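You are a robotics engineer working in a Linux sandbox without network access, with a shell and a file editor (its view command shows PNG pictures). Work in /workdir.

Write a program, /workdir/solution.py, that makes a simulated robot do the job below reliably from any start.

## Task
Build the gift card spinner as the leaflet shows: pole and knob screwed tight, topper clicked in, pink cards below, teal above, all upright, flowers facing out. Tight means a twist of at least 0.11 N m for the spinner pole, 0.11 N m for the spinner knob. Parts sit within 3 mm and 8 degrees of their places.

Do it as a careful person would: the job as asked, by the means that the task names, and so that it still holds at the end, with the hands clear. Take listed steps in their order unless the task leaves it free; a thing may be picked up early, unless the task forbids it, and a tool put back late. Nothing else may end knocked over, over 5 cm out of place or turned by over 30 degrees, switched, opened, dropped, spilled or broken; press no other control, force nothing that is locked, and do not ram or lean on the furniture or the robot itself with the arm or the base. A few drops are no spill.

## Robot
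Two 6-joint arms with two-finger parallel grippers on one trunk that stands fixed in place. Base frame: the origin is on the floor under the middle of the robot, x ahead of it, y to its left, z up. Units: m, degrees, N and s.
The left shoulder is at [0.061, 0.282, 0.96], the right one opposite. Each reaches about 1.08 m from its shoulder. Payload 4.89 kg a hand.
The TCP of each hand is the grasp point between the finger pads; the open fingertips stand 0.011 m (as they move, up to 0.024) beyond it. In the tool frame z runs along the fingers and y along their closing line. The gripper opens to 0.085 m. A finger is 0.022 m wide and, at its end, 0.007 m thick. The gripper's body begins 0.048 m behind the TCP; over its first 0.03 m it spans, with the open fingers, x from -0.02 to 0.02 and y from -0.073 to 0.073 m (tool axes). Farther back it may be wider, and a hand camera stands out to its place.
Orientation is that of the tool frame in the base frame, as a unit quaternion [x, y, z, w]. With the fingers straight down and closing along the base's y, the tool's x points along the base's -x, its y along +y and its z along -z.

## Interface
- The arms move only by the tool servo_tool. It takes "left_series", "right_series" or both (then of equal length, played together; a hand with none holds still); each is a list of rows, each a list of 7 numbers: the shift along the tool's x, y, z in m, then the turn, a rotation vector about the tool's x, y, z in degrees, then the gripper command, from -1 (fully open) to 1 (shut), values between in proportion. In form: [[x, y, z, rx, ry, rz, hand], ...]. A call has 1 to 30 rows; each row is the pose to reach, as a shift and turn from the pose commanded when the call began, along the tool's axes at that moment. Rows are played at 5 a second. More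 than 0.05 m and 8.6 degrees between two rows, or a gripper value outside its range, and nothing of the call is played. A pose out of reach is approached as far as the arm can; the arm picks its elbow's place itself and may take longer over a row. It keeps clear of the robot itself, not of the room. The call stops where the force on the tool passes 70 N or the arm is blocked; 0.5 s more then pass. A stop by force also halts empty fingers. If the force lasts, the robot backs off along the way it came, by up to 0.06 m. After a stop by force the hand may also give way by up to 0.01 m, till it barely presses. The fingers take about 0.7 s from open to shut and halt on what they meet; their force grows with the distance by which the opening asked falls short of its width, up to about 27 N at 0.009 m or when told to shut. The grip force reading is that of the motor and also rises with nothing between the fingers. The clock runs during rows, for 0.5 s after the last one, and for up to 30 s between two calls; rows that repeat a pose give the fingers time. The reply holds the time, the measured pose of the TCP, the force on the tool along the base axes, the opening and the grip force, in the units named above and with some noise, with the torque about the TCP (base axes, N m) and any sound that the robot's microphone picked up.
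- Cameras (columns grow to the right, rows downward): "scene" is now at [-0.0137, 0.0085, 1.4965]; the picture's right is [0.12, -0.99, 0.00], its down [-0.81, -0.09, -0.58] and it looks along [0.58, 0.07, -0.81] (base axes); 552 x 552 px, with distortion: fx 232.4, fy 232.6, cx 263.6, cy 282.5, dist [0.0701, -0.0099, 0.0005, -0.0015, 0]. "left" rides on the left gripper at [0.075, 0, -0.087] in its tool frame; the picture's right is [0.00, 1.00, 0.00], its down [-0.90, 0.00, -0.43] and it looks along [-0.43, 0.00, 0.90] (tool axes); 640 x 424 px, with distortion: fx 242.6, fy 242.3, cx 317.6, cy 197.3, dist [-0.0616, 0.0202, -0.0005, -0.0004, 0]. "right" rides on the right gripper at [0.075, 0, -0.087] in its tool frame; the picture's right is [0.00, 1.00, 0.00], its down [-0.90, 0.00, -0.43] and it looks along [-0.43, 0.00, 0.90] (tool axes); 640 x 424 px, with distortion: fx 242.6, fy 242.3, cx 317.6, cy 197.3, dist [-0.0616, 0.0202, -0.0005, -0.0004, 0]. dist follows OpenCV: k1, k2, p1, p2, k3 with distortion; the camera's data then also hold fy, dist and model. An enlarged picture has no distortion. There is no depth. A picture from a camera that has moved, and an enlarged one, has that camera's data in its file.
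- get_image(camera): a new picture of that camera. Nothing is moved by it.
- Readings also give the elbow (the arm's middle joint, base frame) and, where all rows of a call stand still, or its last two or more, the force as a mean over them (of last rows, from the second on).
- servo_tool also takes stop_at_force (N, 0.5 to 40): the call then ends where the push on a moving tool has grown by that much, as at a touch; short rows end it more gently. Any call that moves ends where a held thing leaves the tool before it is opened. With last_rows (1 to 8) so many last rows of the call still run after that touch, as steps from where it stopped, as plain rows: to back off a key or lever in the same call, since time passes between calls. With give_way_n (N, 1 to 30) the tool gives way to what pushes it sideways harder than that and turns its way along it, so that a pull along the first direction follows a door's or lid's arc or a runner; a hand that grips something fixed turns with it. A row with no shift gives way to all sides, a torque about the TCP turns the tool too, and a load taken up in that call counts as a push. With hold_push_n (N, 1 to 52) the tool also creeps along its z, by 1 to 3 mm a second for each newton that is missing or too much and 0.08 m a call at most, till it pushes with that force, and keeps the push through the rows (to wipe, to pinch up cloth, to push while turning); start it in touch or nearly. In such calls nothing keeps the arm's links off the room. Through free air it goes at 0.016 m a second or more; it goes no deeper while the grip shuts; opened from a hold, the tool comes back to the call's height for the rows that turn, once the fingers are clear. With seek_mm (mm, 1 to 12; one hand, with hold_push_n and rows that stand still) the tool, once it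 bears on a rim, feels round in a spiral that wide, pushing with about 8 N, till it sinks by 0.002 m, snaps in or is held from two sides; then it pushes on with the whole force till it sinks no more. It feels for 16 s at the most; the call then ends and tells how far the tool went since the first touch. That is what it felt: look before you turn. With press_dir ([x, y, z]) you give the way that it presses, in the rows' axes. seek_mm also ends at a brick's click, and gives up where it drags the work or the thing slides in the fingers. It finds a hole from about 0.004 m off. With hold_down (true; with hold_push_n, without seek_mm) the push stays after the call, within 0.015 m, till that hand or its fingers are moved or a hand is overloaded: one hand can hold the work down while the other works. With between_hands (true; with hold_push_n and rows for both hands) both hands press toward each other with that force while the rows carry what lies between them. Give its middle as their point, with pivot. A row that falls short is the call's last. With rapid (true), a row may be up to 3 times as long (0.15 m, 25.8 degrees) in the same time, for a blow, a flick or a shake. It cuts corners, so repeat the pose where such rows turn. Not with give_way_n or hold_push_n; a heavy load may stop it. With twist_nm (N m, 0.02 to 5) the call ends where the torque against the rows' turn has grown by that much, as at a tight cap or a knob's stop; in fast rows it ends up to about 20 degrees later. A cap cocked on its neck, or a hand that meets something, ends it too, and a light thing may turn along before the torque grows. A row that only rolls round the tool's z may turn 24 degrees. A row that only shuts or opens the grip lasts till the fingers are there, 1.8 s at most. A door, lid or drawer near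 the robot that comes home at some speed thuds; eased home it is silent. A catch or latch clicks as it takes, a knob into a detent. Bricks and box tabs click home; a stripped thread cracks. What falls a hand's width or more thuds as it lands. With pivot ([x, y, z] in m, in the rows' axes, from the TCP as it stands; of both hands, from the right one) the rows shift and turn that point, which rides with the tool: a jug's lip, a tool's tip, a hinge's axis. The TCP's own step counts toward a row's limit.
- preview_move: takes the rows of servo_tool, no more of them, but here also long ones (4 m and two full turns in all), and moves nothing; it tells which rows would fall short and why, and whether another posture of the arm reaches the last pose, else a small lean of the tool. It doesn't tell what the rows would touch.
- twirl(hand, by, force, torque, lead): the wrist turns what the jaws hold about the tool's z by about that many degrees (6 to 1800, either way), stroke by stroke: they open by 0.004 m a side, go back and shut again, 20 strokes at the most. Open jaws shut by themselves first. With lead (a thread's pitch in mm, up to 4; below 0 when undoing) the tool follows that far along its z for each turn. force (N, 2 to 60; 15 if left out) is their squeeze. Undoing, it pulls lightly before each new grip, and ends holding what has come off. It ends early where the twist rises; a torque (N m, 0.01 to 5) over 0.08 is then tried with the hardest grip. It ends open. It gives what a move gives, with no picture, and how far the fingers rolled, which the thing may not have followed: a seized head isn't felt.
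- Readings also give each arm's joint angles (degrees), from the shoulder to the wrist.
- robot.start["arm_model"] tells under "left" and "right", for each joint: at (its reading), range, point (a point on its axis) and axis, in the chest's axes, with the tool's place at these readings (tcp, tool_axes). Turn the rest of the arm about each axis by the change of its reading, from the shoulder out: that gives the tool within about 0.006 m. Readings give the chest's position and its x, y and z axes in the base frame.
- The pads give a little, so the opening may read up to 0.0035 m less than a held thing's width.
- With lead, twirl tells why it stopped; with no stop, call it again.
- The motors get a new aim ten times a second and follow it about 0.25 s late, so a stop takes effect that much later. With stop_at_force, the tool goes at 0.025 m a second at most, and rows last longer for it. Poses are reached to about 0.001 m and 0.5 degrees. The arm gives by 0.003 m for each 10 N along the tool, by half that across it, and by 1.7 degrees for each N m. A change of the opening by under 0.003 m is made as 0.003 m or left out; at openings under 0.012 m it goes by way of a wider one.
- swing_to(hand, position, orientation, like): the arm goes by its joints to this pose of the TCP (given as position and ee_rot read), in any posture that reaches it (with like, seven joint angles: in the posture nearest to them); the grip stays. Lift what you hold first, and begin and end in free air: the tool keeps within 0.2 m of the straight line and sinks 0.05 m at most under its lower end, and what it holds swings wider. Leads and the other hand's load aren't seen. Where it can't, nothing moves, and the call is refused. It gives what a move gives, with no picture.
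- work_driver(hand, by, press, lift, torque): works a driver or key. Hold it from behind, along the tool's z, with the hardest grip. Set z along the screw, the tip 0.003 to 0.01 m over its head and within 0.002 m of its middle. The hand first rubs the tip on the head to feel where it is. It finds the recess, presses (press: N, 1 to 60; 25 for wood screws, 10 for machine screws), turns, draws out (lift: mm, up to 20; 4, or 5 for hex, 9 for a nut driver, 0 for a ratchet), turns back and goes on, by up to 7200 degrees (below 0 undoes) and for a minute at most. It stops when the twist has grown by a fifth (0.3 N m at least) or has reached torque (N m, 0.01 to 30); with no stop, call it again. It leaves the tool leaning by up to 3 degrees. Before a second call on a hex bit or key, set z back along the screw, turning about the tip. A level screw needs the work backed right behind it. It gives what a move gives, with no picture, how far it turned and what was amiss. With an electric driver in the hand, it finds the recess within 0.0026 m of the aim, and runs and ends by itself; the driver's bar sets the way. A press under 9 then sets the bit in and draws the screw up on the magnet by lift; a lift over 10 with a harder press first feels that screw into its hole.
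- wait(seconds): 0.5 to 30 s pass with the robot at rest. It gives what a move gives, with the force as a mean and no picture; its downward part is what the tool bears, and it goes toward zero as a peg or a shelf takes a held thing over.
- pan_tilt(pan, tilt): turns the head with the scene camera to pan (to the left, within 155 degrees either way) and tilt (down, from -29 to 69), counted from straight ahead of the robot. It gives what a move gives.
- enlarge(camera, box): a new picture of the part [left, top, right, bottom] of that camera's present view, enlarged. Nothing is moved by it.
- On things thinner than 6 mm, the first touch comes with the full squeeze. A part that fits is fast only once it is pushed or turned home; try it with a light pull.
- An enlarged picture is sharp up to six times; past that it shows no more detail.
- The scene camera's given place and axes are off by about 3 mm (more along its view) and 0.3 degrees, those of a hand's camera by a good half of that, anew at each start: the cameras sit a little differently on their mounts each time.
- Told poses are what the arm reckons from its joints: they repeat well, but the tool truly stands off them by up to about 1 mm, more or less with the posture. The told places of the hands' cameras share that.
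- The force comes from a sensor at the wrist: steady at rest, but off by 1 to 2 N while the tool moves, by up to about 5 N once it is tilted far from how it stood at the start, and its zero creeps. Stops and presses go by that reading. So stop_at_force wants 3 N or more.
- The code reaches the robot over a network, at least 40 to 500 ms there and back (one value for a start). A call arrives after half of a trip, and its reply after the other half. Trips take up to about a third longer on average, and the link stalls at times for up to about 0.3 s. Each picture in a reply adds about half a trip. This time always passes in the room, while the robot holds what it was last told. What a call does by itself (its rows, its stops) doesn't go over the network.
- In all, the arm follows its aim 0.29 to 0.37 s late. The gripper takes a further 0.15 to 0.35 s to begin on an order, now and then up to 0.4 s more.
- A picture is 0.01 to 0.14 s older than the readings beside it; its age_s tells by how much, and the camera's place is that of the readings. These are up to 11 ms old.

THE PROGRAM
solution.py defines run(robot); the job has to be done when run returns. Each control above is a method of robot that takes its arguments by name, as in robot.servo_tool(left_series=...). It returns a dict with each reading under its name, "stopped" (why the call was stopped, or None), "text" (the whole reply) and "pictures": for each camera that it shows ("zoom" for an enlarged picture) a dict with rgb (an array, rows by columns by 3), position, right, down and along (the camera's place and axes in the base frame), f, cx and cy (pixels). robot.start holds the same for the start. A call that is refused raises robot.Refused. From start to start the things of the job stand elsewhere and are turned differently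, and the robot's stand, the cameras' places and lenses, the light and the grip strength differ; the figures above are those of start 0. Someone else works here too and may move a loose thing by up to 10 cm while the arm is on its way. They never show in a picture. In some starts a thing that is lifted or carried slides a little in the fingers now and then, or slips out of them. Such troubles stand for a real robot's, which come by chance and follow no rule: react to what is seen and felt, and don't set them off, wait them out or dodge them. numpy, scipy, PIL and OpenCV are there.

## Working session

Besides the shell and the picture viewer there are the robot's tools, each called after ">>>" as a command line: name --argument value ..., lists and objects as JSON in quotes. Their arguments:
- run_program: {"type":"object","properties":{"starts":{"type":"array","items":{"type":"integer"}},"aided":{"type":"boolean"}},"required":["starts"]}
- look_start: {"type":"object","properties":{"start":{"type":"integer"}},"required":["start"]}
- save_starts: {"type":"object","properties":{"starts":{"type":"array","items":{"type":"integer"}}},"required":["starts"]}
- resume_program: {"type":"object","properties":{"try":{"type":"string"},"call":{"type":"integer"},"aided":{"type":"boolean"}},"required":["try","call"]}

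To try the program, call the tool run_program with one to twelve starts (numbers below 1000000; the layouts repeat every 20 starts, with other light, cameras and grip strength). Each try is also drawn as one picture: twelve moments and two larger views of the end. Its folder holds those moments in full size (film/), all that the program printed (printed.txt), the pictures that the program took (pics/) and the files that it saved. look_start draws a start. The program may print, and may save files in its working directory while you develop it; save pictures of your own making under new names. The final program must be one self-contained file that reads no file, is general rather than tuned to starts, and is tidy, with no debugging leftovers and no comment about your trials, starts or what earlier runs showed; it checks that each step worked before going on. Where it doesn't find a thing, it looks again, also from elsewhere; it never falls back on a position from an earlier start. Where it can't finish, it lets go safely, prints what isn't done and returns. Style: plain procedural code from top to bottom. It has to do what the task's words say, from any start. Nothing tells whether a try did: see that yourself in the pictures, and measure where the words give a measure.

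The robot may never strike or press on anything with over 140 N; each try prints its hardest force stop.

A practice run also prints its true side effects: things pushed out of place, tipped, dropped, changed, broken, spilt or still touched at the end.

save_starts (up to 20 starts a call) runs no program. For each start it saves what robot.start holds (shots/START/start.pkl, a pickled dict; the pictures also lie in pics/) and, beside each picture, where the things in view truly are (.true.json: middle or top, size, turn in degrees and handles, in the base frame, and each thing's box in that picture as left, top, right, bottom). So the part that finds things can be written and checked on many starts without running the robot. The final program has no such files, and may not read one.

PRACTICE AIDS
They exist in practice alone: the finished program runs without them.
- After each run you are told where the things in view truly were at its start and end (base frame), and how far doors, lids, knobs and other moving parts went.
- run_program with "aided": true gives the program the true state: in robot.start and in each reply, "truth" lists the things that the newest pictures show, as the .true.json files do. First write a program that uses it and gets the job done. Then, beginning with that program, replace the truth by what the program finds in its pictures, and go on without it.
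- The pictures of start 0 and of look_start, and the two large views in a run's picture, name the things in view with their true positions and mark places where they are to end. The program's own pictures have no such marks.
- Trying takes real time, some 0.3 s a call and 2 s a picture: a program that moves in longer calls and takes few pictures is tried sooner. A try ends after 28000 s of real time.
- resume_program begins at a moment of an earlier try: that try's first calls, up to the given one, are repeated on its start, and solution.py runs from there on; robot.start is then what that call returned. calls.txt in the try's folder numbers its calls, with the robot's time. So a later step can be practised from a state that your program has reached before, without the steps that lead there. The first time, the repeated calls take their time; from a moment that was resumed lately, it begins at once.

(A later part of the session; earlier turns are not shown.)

View /workdir/m.png

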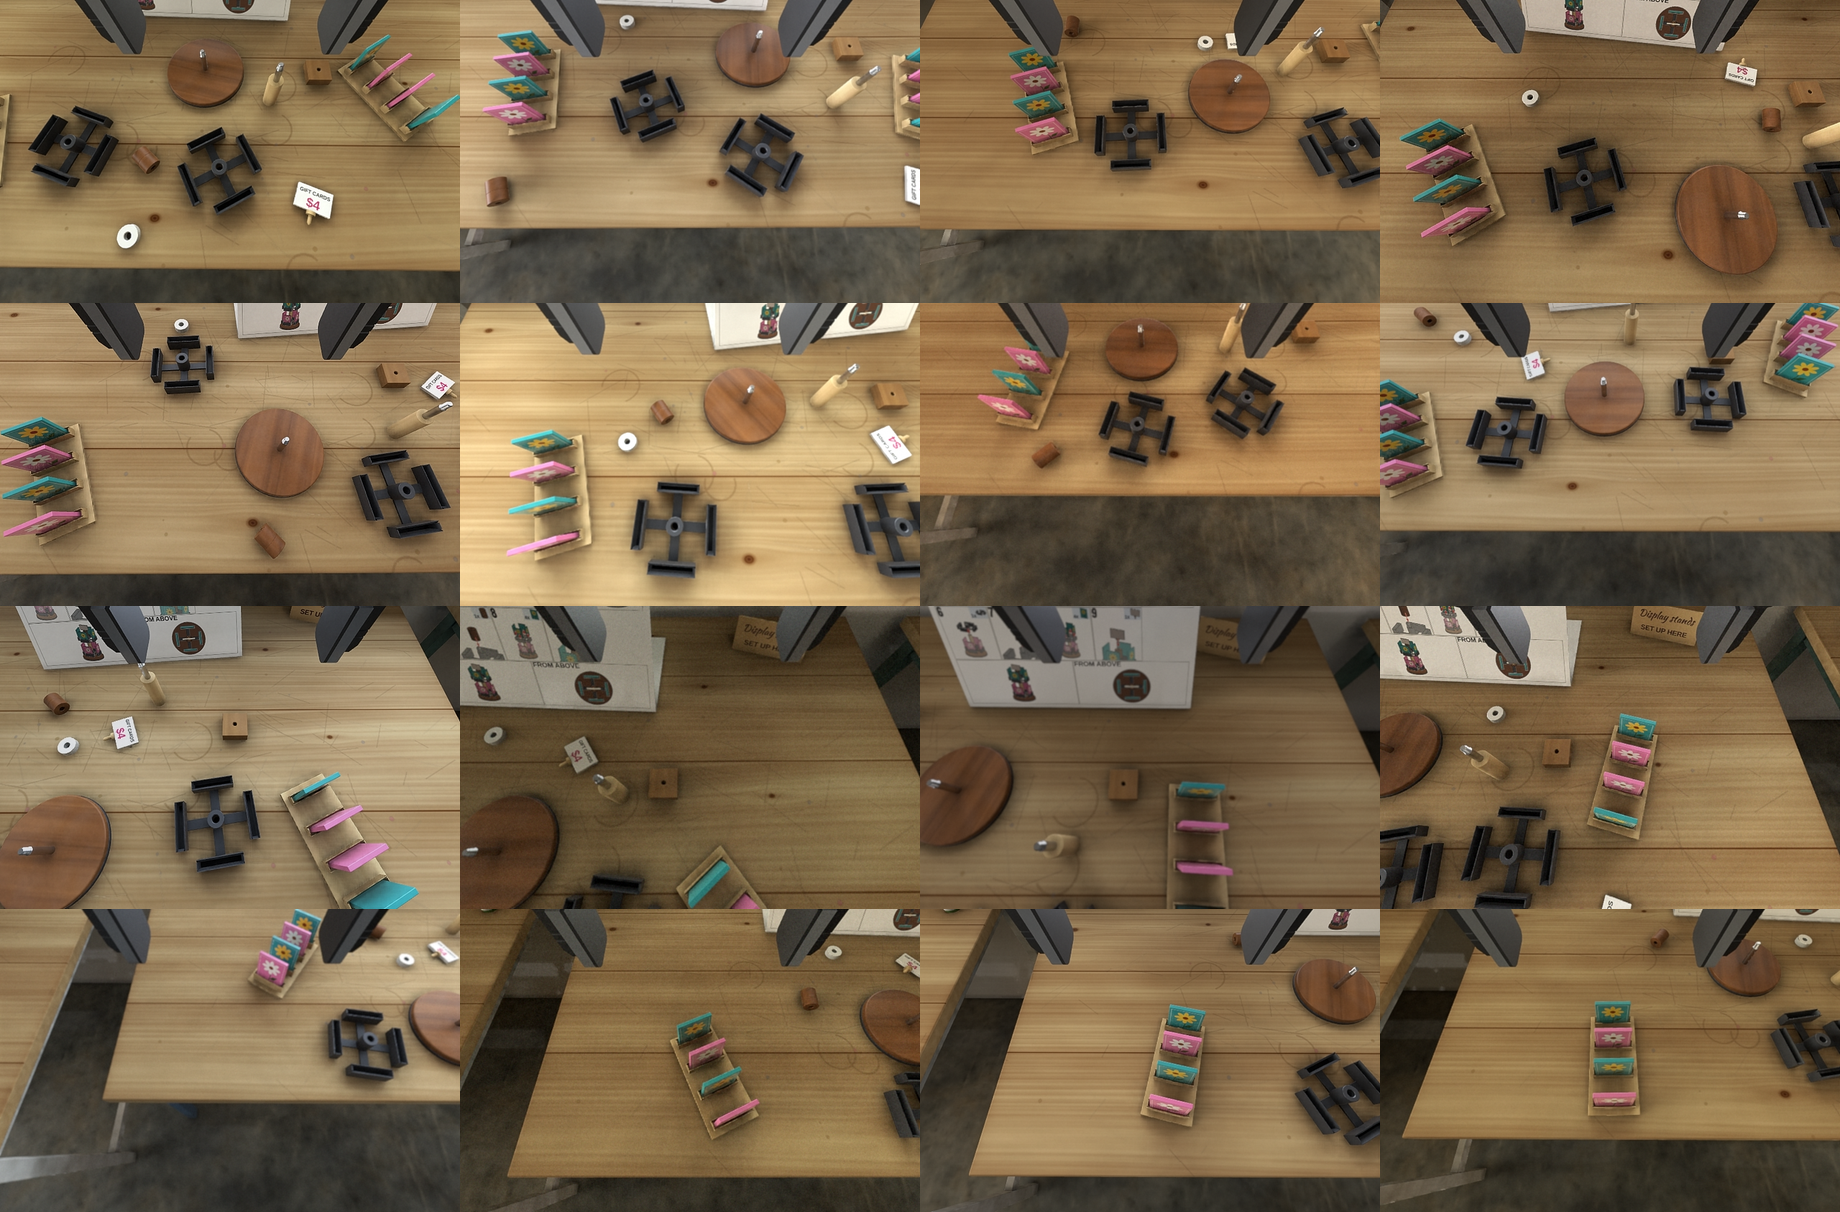

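```bash
cd /workdir
mkdir -p src; cat > src/a_head.py <<'EOF'
"""Builds the gift card spinner: ring, carousel, pole, pink cards, carousel, knob, teal cards, topper.

Every part is a small 3-D model whose edges are fitted to the hand cameras' pictures, on the table,
in the fingers and on the spinner. Moves are checked against the arms' reach and against all things
seen. Lengths are in m, angles in degrees, poses are 4 x 4 matrices in the base frame.
"""
import itertools

import cv2
import numpy as np
from scipy import ndimage
from scipy.spatial.transform import Rotation

TABLE = 0.74
HANDS = {"left": 1, "right": -1}
X, Y, Z = np.eye(3)


class Trouble(Exception):
    """A step did not work; the text says what was seen or felt."""


# ---------------------------------------------------------------- poses

def turn(axis, angle):
    return cv2.Rodrigues(np.radians(angle) * np.asarray(axis, float))[0]


def frame(position=(0, 0, 0), axes=np.eye(3)):
    pose = np.eye(4)
    pose[:3, :3], pose[:3, 3] = axes, position
    return pose


def apply(pose, points):
    return np.asarray(points) @ pose[:3, :3].T + pose[:3, 3]


def inverse(pose):
    return frame(-pose[:3, :3].T @ pose[:3, 3], pose[:3, :3].T)


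def wrap(angle, period=360):
    return (angle + period / 2) % period - period / 2


def heading(direction):
    return np.degrees(np.arctan2(direction[1], direction[0]))


def apart(a, b):
    return np.hypot(a[0] - b[0], a[1] - b[1])


def tool_pose(position, yaw=0, pitch=0):
    """The jaws close level; with pitch above 0 the fingers lean away from the camera's side."""
    return frame(position, turn(Z, yaw) @ turn(Y, 180 - pitch))


def tool_angles(pose):
    yaw = wrap(heading(pose[:3, 1]) - 90)
    return yaw, np.degrees(np.arctan2(pose[:3, 2] @ turn(Z, yaw) @ X, -pose[2, 2]))


EOF
cat > src/b_models.py <<'EOF'
# ---------------------------------------------------------------- models of the things

def prism(corners, low, high, pose=np.eye(4), hollow=False):
    """A convex solid: its faces, and points along its edges. Of a hollow, only the top rim counts."""
    corners = np.array(corners, float)
    sides = np.roll(corners, -1, 0) - corners
    normals = np.c_[sides[:, 1], -sides[:, 0], 0 * sides[:, 0]]
    normals /= np.linalg.norm(normals, axis=1)[:, None]
    edges = []
    for i, (corner, side) in enumerate(zip(corners, sides)):
        edges.append(([*corner, high], [*side, 0], Z if hollow else normals[i], Z))
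        if not hollow:
            edges.append(([*corner, low], [*side, 0], normals[i], -Z))
            edges.append(([*corner, low], [0, 0, high - low], normals[i], normals[i - 1]))
    samples = []
    for start, run, face_a, face_b in edges:
        length = np.linalg.norm(run)
        count = max(1, round(length / 0.003))
        sharp = hollow or face_a @ face_b < 0.7
        for share in (np.arange(count) + 0.5) / count:
            samples.append([*(start + share * np.array(run)), *(np.array(run) / length),
                            *face_a, *face_b, sharp, length / count])
    samples, axes = np.array(samples), pose[:3, :3]
    faces = np.vstack([normals, Z, -Z]) @ axes.T
    levels = np.r_[np.sum(normals[:, :2] * corners, 1), high, -low] + faces @ pose[:3, 3]
    return {"faces": faces, "levels": levels, "hollow": hollow, "points": apply(pose, samples[:, :3]),
            "along": samples[:, 3:6] @ axes.T, "face_a": samples[:, 6:9] @ axes.T,
            "face_b": samples[:, 9:12] @ axes.T, "sharp": samples[:, 12] > 0, "length": samples[:, 13]}


def rod(radius, low, high, hollow=False):
    angles = np.linspace(0, 2 * np.pi, 20 + 4 * int(radius / 0.005), endpoint=False)
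    radius *= 2 / (1 + np.cos(angles[1] / 2))
    return prism(radius * np.c_[np.cos(angles), np.sin(angles)], low, high, hollow=hollow)


def slab(depth, width, low, high, pose=np.eye(4), hollow=False):
    return prism(np.array([[-1, -1], [1, -1], [1, 1], [-1, 1]]) * [depth / 2, width / 2], low, high, pose, hollow)


def model(colour, solids, stances, period=360):
    """Stances are the ways in which the thing can rest: name -> (turn about its y, height of its origin)."""
    shape = {key: np.concatenate([solid[key] for solid in solids])
             for key in ("points", "along", "face_a", "face_b", "sharp", "length")}
    low, high = shape["points"].min(0), shape["points"].max(0)
    shape.update(colour=colour, solids=[solid for solid in solids if not solid["hollow"]], stances=stances,
                 period=period, middle=(low + high) / 2, half=(high - low) / 2)
    return shape


UPSIDE_DOWN = frame(axes=turn(Y, 180))
POCKET_RADIUS, POCKET_FLOOR, POCKET_RIM = 0.0525, 0.004, 0.026
POCKETS = [frame(axes=turn(Z, 90 * i)) @ frame([POCKET_RADIUS, 0, 0]) for i in range(4)]
CARD_STANCES = {"slotted": (0, 0.008), "face up": (-90, 0.003), "face down": (90, 0.003)}
MODELS = {
    "foot": model("brown", [rod(0.075, 0, 0.016), rod(0.005, 0.016, 0.063), rod(0.004, 0.063, 0.0735),
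                            rod(0.0027, 0.0735, 0.075)], {"upright": (0, 0)}, period=0),
    "ring": model("white", [rod(0.015, 0, 0.012), rod(0.006, 0, 0.012, True),
                            {**rod(0.006, 0, 0, True), "face_a": -rod(0.006, 0, 0, True)["face_a"],
                             "face_b": -rod(0.006, 0, 0, True)["face_a"]}],
                  {"upright": (0, 0), "lying": (90, 0.015)}, period=0),
    "carousel": model("black", [rod(0.012, 0, 0.034), rod(0.006, 0, 0.034, True), slab(0.016, 0.093, 0, 0.004),
                                slab(0.093, 0.016, 0, 0.004)]
                      + [slab(0.013, 0.064, 0, POCKET_RIM, pocket) for pocket in POCKETS],
                      {"upright": (0, 0)}, period=90),
    "pole": model("pale", [rod(0.0125, 0, 0.08), rod(0.005, 0.08, 0.115), rod(0.004, 0.115, 0.1255),
                           rod(0.0027, 0.1255, 0.127)], {"upright": (0, 0), "lying": (90, 0.0125)}, period=0),
    "knob": model("brown", [rod(0.014, 0, 0.036)], {"lying": (90, 0.014), "upright": (0, 0)}, period=0),
    "topper": model("white", [slab(0.006, 0.056, 0.021, 0.055), rod(0.007, 0.015, 0.021), rod(0.003, 0, 0.015)],
                    {"lying": (96, 0.0088)}, period=180),
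    "pink": model("pink", [slab(0.006, 0.056, 0, 0.076)], CARD_STANCES),
    "teal": model("teal", [slab(0.006, 0.056, 0, 0.076)], CARD_STANCES),
    "block": model("brown", [slab(0.044, 0.044, 0, 0.022), rod(0.004, 0, 0.022, True)], {"upright": (0, 0)}, 90),
    "holder": model("pale", [slab(0.17, 0.08, 0, 0.008)]
                    + [slab(0.014, 0.066, 0.008, 0.024, frame([0.046 * (i - 1.5), 0, 0])) for i in range(4)],
                    {"upright": (0, 0)}, period=180),
}


def finger_tip(opening):
    """How far the fingertips stand beyond the TCP."""
    return np.sqrt(0.05715 ** 2 - (opening / 2 - 0.005) ** 2) - 0.0328


def hand_model(opening):
    """What of its own gripper a hand camera has in view."""
    inner, tip = opening / 2, finger_tip(opening)
    across = frame(axes=np.c_[Y, Z, X])
    solids = [slab(0.044, 0.08, -0.085, -0.048)]
    for side in (1, -1):
        for outline, half in (([[inner - 0.0005, tip - 0.04], [inner + 0.02, tip - 0.04], [inner + 0.008, tip + 0.001],
                                [inner - 0.0005, tip + 0.001]], 0.012),
                              ([[0.004, -0.075], [0.075, -0.075], [max(0.066, inner + 0.032), -0.052],
                                [inner + 0.027, tip - 0.028], [inner + 0.003, tip - 0.028]], 0.02)):
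            solids.append(prism((np.array(outline) * [side, 1])[::side], -half, half, across))
    return solids


EOF
cat > src/c_fit.py <<'EOF'
# ---------------------------------------------------------------- fitting models to pictures

def project(view, points):
    local = apply(view["into"], points)
    return local[..., :2] * (view["f"] / np.maximum(local[..., 2:], 0.01)) + view["centre"]


def lookup(image, pixels):
    """The image's values at pixels, given as rows by columns by (u, v)."""
    return cv2.remap(image, pixels.astype(np.float32), None, cv2.INTER_LINEAR, borderMode=cv2.BORDER_REPLICATE)


def in_picture(view, pixels, border=3):
    return np.all((pixels > border) & (pixels < np.array(view["image"].shape[1::-1]) - 1 - border), axis=-1)


def hidden(points, eye, solids, pose=np.eye(4), behind=False):
    """Which points have one of the solids before them (or, with behind, anywhere on their line of sight)."""
    back = inverse(pose)
    eye = apply(back, eye)
    rays = apply(back, points) - eye
    result = np.zeros(len(rays), bool)
    limit = 9 if behind else 1 - 0.001 / np.linalg.norm(rays, axis=1)
    for solid in solids:
        rates = solid["faces"] @ rays.T + 1e-12
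        shares = (solid["levels"] - 0.0001 - solid["faces"] @ eye)[:, None] / rates
        enter = np.where(rates < 0, shares, 0).max(0)
        result |= (enter < np.where(rates > 0, shares, 9).min(0)) & (enter < limit)
    return result


def outline(kind, pose, view, others=()):
    """The model's edges that the view can show: points, directions, outward normals, lengths, on the rim or not."""
    shape = MODELS[kind]
    eye = apply(inverse(pose), view["pose"][:3, 3])
    sight = eye - shape["points"]
    sight /= np.linalg.norm(sight, axis=1)[:, None]
    facing_a, facing_b = np.sum(shape["face_a"] * sight, 1), np.sum(shape["face_b"] * sight, 1)
    contour = (facing_a > 0) != (facing_b > 0)
    keep = np.flatnonzero(contour | shape["sharp"] & (facing_a > 0.1) & (facing_b > 0.1))
    keep = keep[~hidden(shape["points"][keep], eye, shape["solids"])]
    points = apply(pose, shape["points"][keep])
    seen = in_picture(view, project(view, points))
    for solids, place in (view["hand"], *others):
        if seen.any():
            seen[seen] = ~hidden(points[seen], view["pose"][:3, 3], solids, place)
    keep, points = keep[seen], points[seen]
    out = np.cross(shape["along"][keep], sight[keep])
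    foreshortening = np.linalg.norm(out, axis=1) + 1e-9
    out *= (np.sign(np.sum(out * (shape["face_a"] + shape["face_b"])[keep], 1) + 1e-9) / foreshortening)[:, None]
    rim = contour[keep] & ~hidden(shape["points"][keep] + 0.0015 * out, eye, shape["solids"], behind=True)
    return {"points": points, "along": shape["along"][keep] @ pose[:3, :3].T, "out": out @ pose[:3, :3].T,
            "length": shape["length"][keep] * foreshortening, "rim": rim}


def edge_profiles(kind, edges, view, offsets):
    """How much the picture looks like an edge of this kind of thing, at each offset along each edge's normal."""
    across = edges["points"][:, None] + offsets[:, None] * edges["out"][:, None]
    pixels = [project(view, across + shift * edges["along"][:, None]) for shift in (-0.001, 0, 0.001)]
    colours = sum(lookup(view["image"], p) for p in pixels) / 3
    pixel = np.linalg.norm(edges["points"].mean(0) - view["pose"][:3, 3]) / view["f"]
    step = offsets[1] - offsets[0]
    width = max(1.2 * pixel, 0.0003, 0.8 * step) / step
    slope = np.linalg.norm(ndimage.gaussian_filter1d(colours, width, axis=1, order=1), axis=2) * width
    slope /= 0.25 + ndimage.gaussian_filter1d(colours.mean(2), 3 * width, axis=1)
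    strength = slope / (slope + 0.03)
    strength *= (slope / (ndimage.maximum_filter1d(slope, 2 * int(2 * width) + 1, axis=1) + 1e-6)) ** 3
    likeness = lookup(view["colours"][MODELS[kind]["colour"]], pixels[1])
    gap = int(max(2.5 * pixel, 0.001) / step + 1)
    inside, outside = (ndimage.shift(likeness, (0, way * gap), order=0, mode="nearest") for way in (1, -1))
    return strength * np.where(edges["rim"][:, None], 0.3 + 0.7 * inside * (1 - 0.5 * outside), 0.6)


def moved(pose, middle, motion):
    """The pose after a shift (motion[:3]) and a turn about the middle (motion[3:], in radians)."""
    axes = cv2.Rodrigues(np.array(motion[3:]))[0]
    return frame(middle + motion[:3] - axes @ middle, axes) @ pose


def shift(direction, span):
    return np.r_[span * np.asarray(direction), 0, 0, 0]


def twist(axis, span):
    return np.r_[0, 0, 0, np.radians(span) * np.asarray(axis)]


def solve_edges(profiles, offsets, rates, weights, start, widths, stiffness):
    """The amounts of motion that bring the edges onto the nearest marks in their profiles."""
    amounts = start
    for width in widths:
        near = profiles * np.exp(-0.5 * ((offsets - (rates @ amounts)[:, None]) / width) ** 2)
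        mass = near.sum(1) + 1e-9
        trust = weights * near.max(1) ** 2
        amounts = np.linalg.solve((rates.T * trust) @ rates + stiffness, (rates.T * trust) @ (near @ offsets / mass))
    return amounts


def fit(kind, pose, views, freedoms, others=(), rounds=3):
    """Moves the model within the freedoms (shifts and twists) onto the pictures. Gives its pose and a mark, 0 to 1."""
    freedoms, span = np.array(freedoms), 1.0
    for _ in range(rounds):
        middle = apply(pose, MODELS[kind]["middle"])
        parts = [(view, outline(kind, pose, view, others)) for view in views]
        parts = [(view, edges) for view, edges in parts if len(edges["points"]) > 5]
        if not parts:
            return pose, 0.0
        rates = np.vstack([np.c_[edges["out"], np.cross(edges["points"] - middle, edges["out"])] @ freedoms.T
                           for _, edges in parts])
        weights = np.concatenate([edges["length"] for _, edges in parts])
        weights /= weights.sum()
        reach = span * np.linalg.norm(rates, axis=1).max() + 0.002
        offsets = np.linspace(-reach, reach, 81)
        step = offsets[1] - offsets[0]
        profiles = np.vstack([edge_profiles(kind, edges, view, offsets) for view, edges in parts])
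        ticks = np.linspace(-span, span, {1: 41, 2: 31, 3: 13, 4: 7}.get(len(freedoms), 5))
        trials = np.stack(np.meshgrid(*[ticks] * len(freedoms)), -1).reshape(-1, len(freedoms))
        blur = max(0.3 * (ticks[1] - ticks[0]) * np.linalg.norm(rates, axis=1).mean(), step)
        columns = np.clip(np.rint(trials @ rates.T / step + 40), 0, 80).astype(int)
        marks = ndimage.gaussian_filter1d(profiles, blur / step, axis=1)[np.arange(len(rates)), columns] @ weights
        best = trials[np.argmax(marks * (1 - 0.03 * np.sum((trials / span) ** 2, 1)))]
        widths = np.geomspace(2 * blur, max(step, 0.0003), 10)
        best = solve_edges(profiles, offsets, rates, weights, best, widths, 1e-10 * np.eye(len(freedoms)))
        pose, span = moved(pose, middle, best @ freedoms), span / 3
    columns = np.clip(np.rint(rates @ best / step + 40), 0, 80).astype(int)
    profiles = ndimage.maximum_filter1d(profiles, 2 * int(0.0004 / step) + 1, axis=1)
    return pose, float(profiles[np.arange(len(rates)), columns] @ weights)


EOF
cat > dev/colours.py <<'EOF'
# sample colours of the parts in survey pictures
import sys,glob,json,numpy as np,cv2
sys.path.insert(0,'/workdir/dev')
from xlib import project
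import collections
D=collections.defaultdict(list)
for f in sorted(glob.glob('/workdir/runs/0[01][09]_*/sv_*.png')):
    d=json.load(open(f[:-3]+'json')); im=cv2.GaussianBlur(cv2.imread(f)[...,::-1].astype(np.float32),(0,0),1)
    for k in ('position','right','down','along'): d[k]=np.array(d[k])
    g=np.array([[x,y,0.74] for x in np.arange(0.6,0.95,0.01) for y in np.arange(-0.5,0.5,0.01)])
    uv=project(d,g).astype(int); ok=(uv[:,0]>0)&(uv[:,0]<im.shape[1])&(uv[:,1]>0)&(uv[:,1]<330)
    px=im[uv[ok,1],uv[ok,0]]; tab=np.median(px,0)
    print(f[14:],tab) if 'start1/' in f or 'start10/' in f else 0
    D['table'] += list(px[::20]/tab)
    for t in d['truth']:
        c=np.array(t['centre']); n=t['name']
        off={'spinner foot':[0.04,0,-0.021],'bearing ring':[0.01,0,0.006],'spinner pole':[0,0,-0.02],'price topper':[0,0,0.003],'sign block':[0.012,0.012,0.011],'gift card pack':[0,0,0.035],'card carousel':[0,0,0]}.get(n,[0,0,0])
        if n=='price topper': a=np.radians(t['yaw']); off=np.array([np.cos(a),np.sin(a),0])*0.02+[0,0,0.003]
        u,v=project(d,c+off)[0].astype(int)
        if 0<u<im.shape[1] and 0<v<330:
            p=im[v,u]/tab
            if n=='gift card pack': n='pink' if p[0]>p[1] else 'teal'
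            D[n].append(p)
for n,P in D.items():
    P=np.log(np.array(P)+0.03); F=np.c_[P.mean(1),P[:,0]-P[:,1],P[:,2]-P[:,1]]
    print(f'{n:22s}',len(P),' | '.join(str(np.round(np.percentile(F[:,i],[3,15,50,85,97]),2)) for i in range(3)))
EOF
python3 dev/colours.py
```

```text
010_start1/sv_left0.png [137.7503 111.3065  75.2445]
010_start1/sv_left1.png [126.7542 101.1093  65.5793]
010_start1/sv_left2.png [140.5559 114.7552  76.168 ]
010_start1/sv_right0.png [148.1843 121.0289  80.0259]
010_start1/sv_right1.png [141.4738 113.925   75.7651]
010_start1/sv_right2.png [134.4742 109.1971  73.0171]
010_start10/sv_left0.png [166.3669 120.9939  74.1709]
010_start10/sv_left1.png [152.2072 111.113   68.1423]
010_start10/sv_left2.png [160.9339 119.1375  74.0789]
010_start10/sv_right0.png [146.5359 112.5105  72.7261]
010_start10/sv_right1.png [161.9677 126.9904  81.1996]
010_start10/sv_right2.png [142.2617 109.4181  70.9245]
table                  7690 [-0.99 -0.33  0.03  0.18  0.31] | [-0.19 -0.04 -0.01  0.04  0.2 ] | [-0.11 -0.03  0.    0.05  0.36]
bearing ring           32 [0.41 0.49 0.68 0.81 0.88] | [-0.22 -0.22 -0.2  -0.17 -0.13] | [0.25 0.3  0.34 0.37 0.39]
card carousel          105 [-3.01 -1.78 -0.59 -0.35 -0.27] | [-0.25 -0.23 -0.2  -0.12  0.06] | [0.02 0.29 0.38 0.41 0.43]
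pink                   119 [0.01 0.2  0.38 0.51 0.57] | [0.13 0.21 0.3  0.35 0.39] | [0.47 0.54 0.61 0.67 0.7 ]
teal                   117 [-0.26 -0.02  0.08  0.25  0.32] | [-1.18 -1.06 -0.9  -0.69 -0.5 ] | [0.23 0.31 0.36 0.38 0.41]
spinner knob           39 [-0.62 -0.5  -0.37 -0.21 -0.1 ] | [0.15 0.18 0.21 0.22 0.23] | [-0.14 -0.12 -0.09 -0.02  0.05]
slotted card holder    50 [-0.54 -0.4  -0.24  0.25  0.4 ] | [-0.75 -0.43 -0.01  0.14  0.32] | [-0.61 -0.02  0.04  0.36  0.58]
spinner foot           54 [-0.45 -0.38 -0.2  -0.11 -0.05] | [0.1  0.12 0.16 0.19 0.21] | [-0.11 -0.08  0.    0.09  0.12]
price topper           35 [0.52 0.58 0.68 0.87 0.94] | [-0.22 -0.22 -0.2  -0.17 -0.15] | [0.29 0.32 0.34 0.38 0.4 ]
spinner pole           47 [-0.32 -0.25  0.05  0.47  0.59] | [-0.07 -0.06 -0.    0.06  0.07] | [-0.14 -0.12 -0.04  0.03  0.06]
sign block             16 [-0.23 -0.15 -0.09 -0.02  0.05] | [0.06 0.08 0.09 0.11 0.13] | [-0.17 -0.16 -0.07 -0.06 -0.03]
```

```bash
cd /workdir && ls -la . src dev && cat src/a_head.py src/b_models.py
```

```text
.:
total 9384
drwxr-xr-x  8 agent agent    4096 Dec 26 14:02 .
drwxr-xr-x 22 root  root     4096 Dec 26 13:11 ..
-rw-r--r--  1 agent agent 3083587 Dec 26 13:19 all.png
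drwxr-xr-x  2 agent agent    4096 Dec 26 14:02 dev
-rw-r--r--  1 agent agent 3028923 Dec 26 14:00 m.png
-rw-r--r--  1 agent agent 3439856 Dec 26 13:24 m2.png
drwxr-xr-x  2 agent agent    4096 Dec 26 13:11 pics
drwxr-xr-x 24 agent agent    4096 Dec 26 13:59 runs
drwxr-xr-x 22 agent agent    4096 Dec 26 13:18 shots
-rw-r--r--  1 agent agent    6732 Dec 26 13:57 solution.py
drwxr-xr-x  2 agent agent    4096 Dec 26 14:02 src
drwxr-xr-x  3 agent agent    4096 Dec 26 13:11 start0
-rw-r--r--  1 agent agent     797 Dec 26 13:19 tool_layout.py
-rw-r--r--  1 agent agent     451 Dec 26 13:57 x1.py

dev:
total 24
drwxr-xr-x 2 agent agent 4096 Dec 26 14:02 .
drwxr-xr-x 8 agent agent 4096 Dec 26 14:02 ..
-rw-r--r-- 1 agent agent 1619 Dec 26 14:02 colours.py
-rw-r--r-- 1 agent agent  501 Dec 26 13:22 mont.py
-rw-r--r-- 1 agent agent 3985 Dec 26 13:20 xlib.py
-rw-r--r-- 1 agent agent 2296 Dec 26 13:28 xlib2.py

src:
total 28
drwxr-xr-x 2 agent agent 4096 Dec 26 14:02 .
drwxr-xr-x 8 agent agent 4096 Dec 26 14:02 ..
-rw-r--r-- 1 agent agent 1750 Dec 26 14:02 a_head.py
-rw-r--r-- 1 agent agent 5737 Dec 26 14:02 b_models.py
-rw-r--r-- 1 agent agent 7036 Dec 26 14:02 c_fit.py
"""Builds the gift card spinner: ring, carousel, pole, pink cards, carousel, knob, teal cards, topper.

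Every part is a small 3-D model whose edges are fitted to the hand cameras' pictures, on the table,
in the fingers and on the spinner. Moves are checked against the arms' reach and against all things
seen. Lengths are in m, angles in degrees, poses are 4 x 4 matrices in the base frame.
"""
import itertools

import cv2
import numpy as np
from scipy import ndimage
from scipy.spatial.transform import Rotation

TABLE = 0.74
HANDS = {"left": 1, "right": -1}
X, Y, Z = np.eye(3)


class Trouble(Exception):
    """A step did not work; the text says what was seen or felt."""


# ---------------------------------------------------------------- poses

def turn(axis, angle):
    return cv2.Rodrigues(np.radians(angle) * np.asarray(axis, float))[0]


def frame(position=(0, 0, 0), axes=np.eye(3)):
    pose = np.eye(4)
    pose[:3, :3], pose[:3, 3] = axes, position
    return pose


def apply(pose, points):
    return np.asarray(points) @ pose[:3, :3].T + pose[:3, 3]


def inverse(pose):
    return frame(-pose[:3, :3].T @ pose[:3, 3], pose[:3, :3].T)


def wrap(angle, period=360):
    return (angle + period / 2) % period - period / 2


def heading(direction):
    return np.degrees(np.arctan2(direction[1], direction[0]))


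def apart(a, b):
    return np.hypot(a[0] - b[0], a[1] - b[1])


def tool_pose(position, yaw=0, pitch=0):
    """The jaws close level; with pitch above 0 the fingers lean away from the camera's side."""
    return frame(position, turn(Z, yaw) @ turn(Y, 180 - pitch))


def tool_angles(pose):
    yaw = wrap(heading(pose[:3, 1]) - 90)
    return yaw, np.degrees(np.arctan2(pose[:3, 2] @ turn(Z, yaw) @ X, -pose[2, 2]))


# ---------------------------------------------------------------- models of the things

def prism(corners, low, high, pose=np.eye(4), hollow=False):
    """A convex solid: its faces, and points along its edges. Of a hollow, only the top rim counts."""
    corners = np.array(corners, float)
    sides = np.roll(corners, -1, 0) - corners
    normals = np.c_[sides[:, 1], -sides[:, 0], 0 * sides[:, 0]]
    normals /= np.linalg.norm(normals, axis=1)[:, None]
    edges = []
    for i, (corner, side) in enumerate(zip(corners, sides)):
        edges.append(([*corner, high], [*side, 0], Z if hollow else normals[i], Z))
        if not hollow:
            edges.append(([*corner, low], [*side, 0], normals[i], -Z))
            edges.append(([*corner, low], [0, 0, high - low], normals[i], normals[i - 1]))
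    samples = []
    for start, run, face_a, face_b in edges:
        length = np.linalg.norm(run)
        count = max(1, round(length / 0.003))
        sharp = hollow or face_a @ face_b < 0.7
        for share in (np.arange(count) + 0.5) / count:
            samples.append([*(start + share * np.array(run)), *(np.array(run) / length),
                            *face_a, *face_b, sharp, length / count])
    samples, axes = np.array(samples), pose[:3, :3]
    faces = np.vstack([normals, Z, -Z]) @ axes.T
    levels = np.r_[np.sum(normals[:, :2] * corners, 1), high, -low] + faces @ pose[:3, 3]
    return {"faces": faces, "levels": levels, "hollow": hollow, "points": apply(pose, samples[:, :3]),
            "along": samples[:, 3:6] @ axes.T, "face_a": samples[:, 6:9] @ axes.T,
            "face_b": samples[:, 9:12] @ axes.T, "sharp": samples[:, 12] > 0, "length": samples[:, 13]}


def rod(radius, low, high, hollow=False):
    angles = np.linspace(0, 2 * np.pi, 20 + 4 * int(radius / 0.005), endpoint=False)
    radius *= 2 / (1 + np.cos(angles[1] / 2))
    return prism(radius * np.c_[np.cos(angles), np.sin(angles)], low, high, hollow=hollow)


def slab(depth, width, low, high, pose=np.eye(4), hollow=False):
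    return prism(np.array([[-1, -1], [1, -1], [1, 1], [-1, 1]]) * [depth / 2, width / 2], low, high, pose, hollow)


def model(colour, solids, stances, period=360):
    """Stances are the ways in which the thing can rest: name -> (turn about its y, height of its origin)."""
    shape = {key: np.concatenate([solid[key] for solid in solids])
             for key in ("points", "along", "face_a", "face_b", "sharp", "length")}
    low, high = shape["points"].min(0), shape["points"].max(0)
    shape.update(colour=colour, solids=[solid for solid in solids if not solid["hollow"]], stances=stances,
                 period=period, middle=(low + high) / 2, half=(high - low) / 2)
    return shape


UPSIDE_DOWN = frame(axes=turn(Y, 180))
POCKET_RADIUS, POCKET_FLOOR, POCKET_RIM = 0.0525, 0.004, 0.026
POCKETS = [frame(axes=turn(Z, 90 * i)) @ frame([POCKET_RADIUS, 0, 0]) for i in range(4)]
CARD_STANCES = {"slotted": (0, 0.008), "face up": (-90, 0.003), "face down": (90, 0.003)}
MODELS = {
    "foot": model("brown", [rod(0.075, 0, 0.016), rod(0.005, 0.016, 0.063), rod(0.004, 0.063, 0.0735),
                            rod(0.0027, 0.0735, 0.075)], {"upright": (0, 0)}, period=0),
    "ring": model("white", [rod(0.015, 0, 0.012), rod(0.006, 0, 0.012, True),
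                            {**rod(0.006, 0, 0, True), "face_a": -rod(0.006, 0, 0, True)["face_a"],
                             "face_b": -rod(0.006, 0, 0, True)["face_a"]}],
                  {"upright": (0, 0), "lying": (90, 0.015)}, period=0),
    "carousel": model("black", [rod(0.012, 0, 0.034), rod(0.006, 0, 0.034, True), slab(0.016, 0.093, 0, 0.004),
                                slab(0.093, 0.016, 0, 0.004)]
                      + [slab(0.013, 0.064, 0, POCKET_RIM, pocket) for pocket in POCKETS],
                      {"upright": (0, 0)}, period=90),
    "pole": model("pale", [rod(0.0125, 0, 0.08), rod(0.005, 0.08, 0.115), rod(0.004, 0.115, 0.1255),
                           rod(0.0027, 0.1255, 0.127)], {"upright": (0, 0), "lying": (90, 0.0125)}, period=0),
    "knob": model("brown", [rod(0.014, 0, 0.036)], {"lying": (90, 0.014), "upright": (0, 0)}, period=0),
    "topper": model("white", [slab(0.006, 0.056, 0.021, 0.055), rod(0.007, 0.015, 0.021), rod(0.003, 0, 0.015)],
                    {"lying": (96, 0.0088)}, period=180),
    "pink": model("pink", [slab(0.006, 0.056, 0, 0.076)], CARD_STANCES),
    "teal": model("teal", [slab(0.006, 0.056, 0, 0.076)], CARD_STANCES),
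    "block": model("brown", [slab(0.044, 0.044, 0, 0.022), rod(0.004, 0, 0.022, True)], {"upright": (0, 0)}, 90),
    "holder": model("pale", [slab(0.17, 0.08, 0, 0.008)]
                    + [slab(0.014, 0.066, 0.008, 0.024, frame([0.046 * (i - 1.5), 0, 0])) for i in range(4)],
                    {"upright": (0, 0)}, period=180),
}


def finger_tip(opening):
    """How far the fingertips stand beyond the TCP."""
    return np.sqrt(0.05715 ** 2 - (opening / 2 - 0.005) ** 2) - 0.0328


def hand_model(opening):
    """What of its own gripper a hand camera has in view."""
    inner, tip = opening / 2, finger_tip(opening)
    across = frame(axes=np.c_[Y, Z, X])
    solids = [slab(0.044, 0.08, -0.085, -0.048)]
    for side in (1, -1):
        for outline, half in (([[inner - 0.0005, tip - 0.04], [inner + 0.02, tip - 0.04], [inner + 0.008, tip + 0.001],
                                [inner - 0.0005, tip + 0.001]], 0.012),
                              ([[0.004, -0.075], [0.075, -0.075], [max(0.066, inner + 0.032), -0.052],
                                [inner + 0.027, tip - 0.028], [inner + 0.003, tip - 0.028]], 0.02)):
            solids.append(prism((np.array(outline) * [side, 1])[::side], -half, half, across))
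    return solids
```

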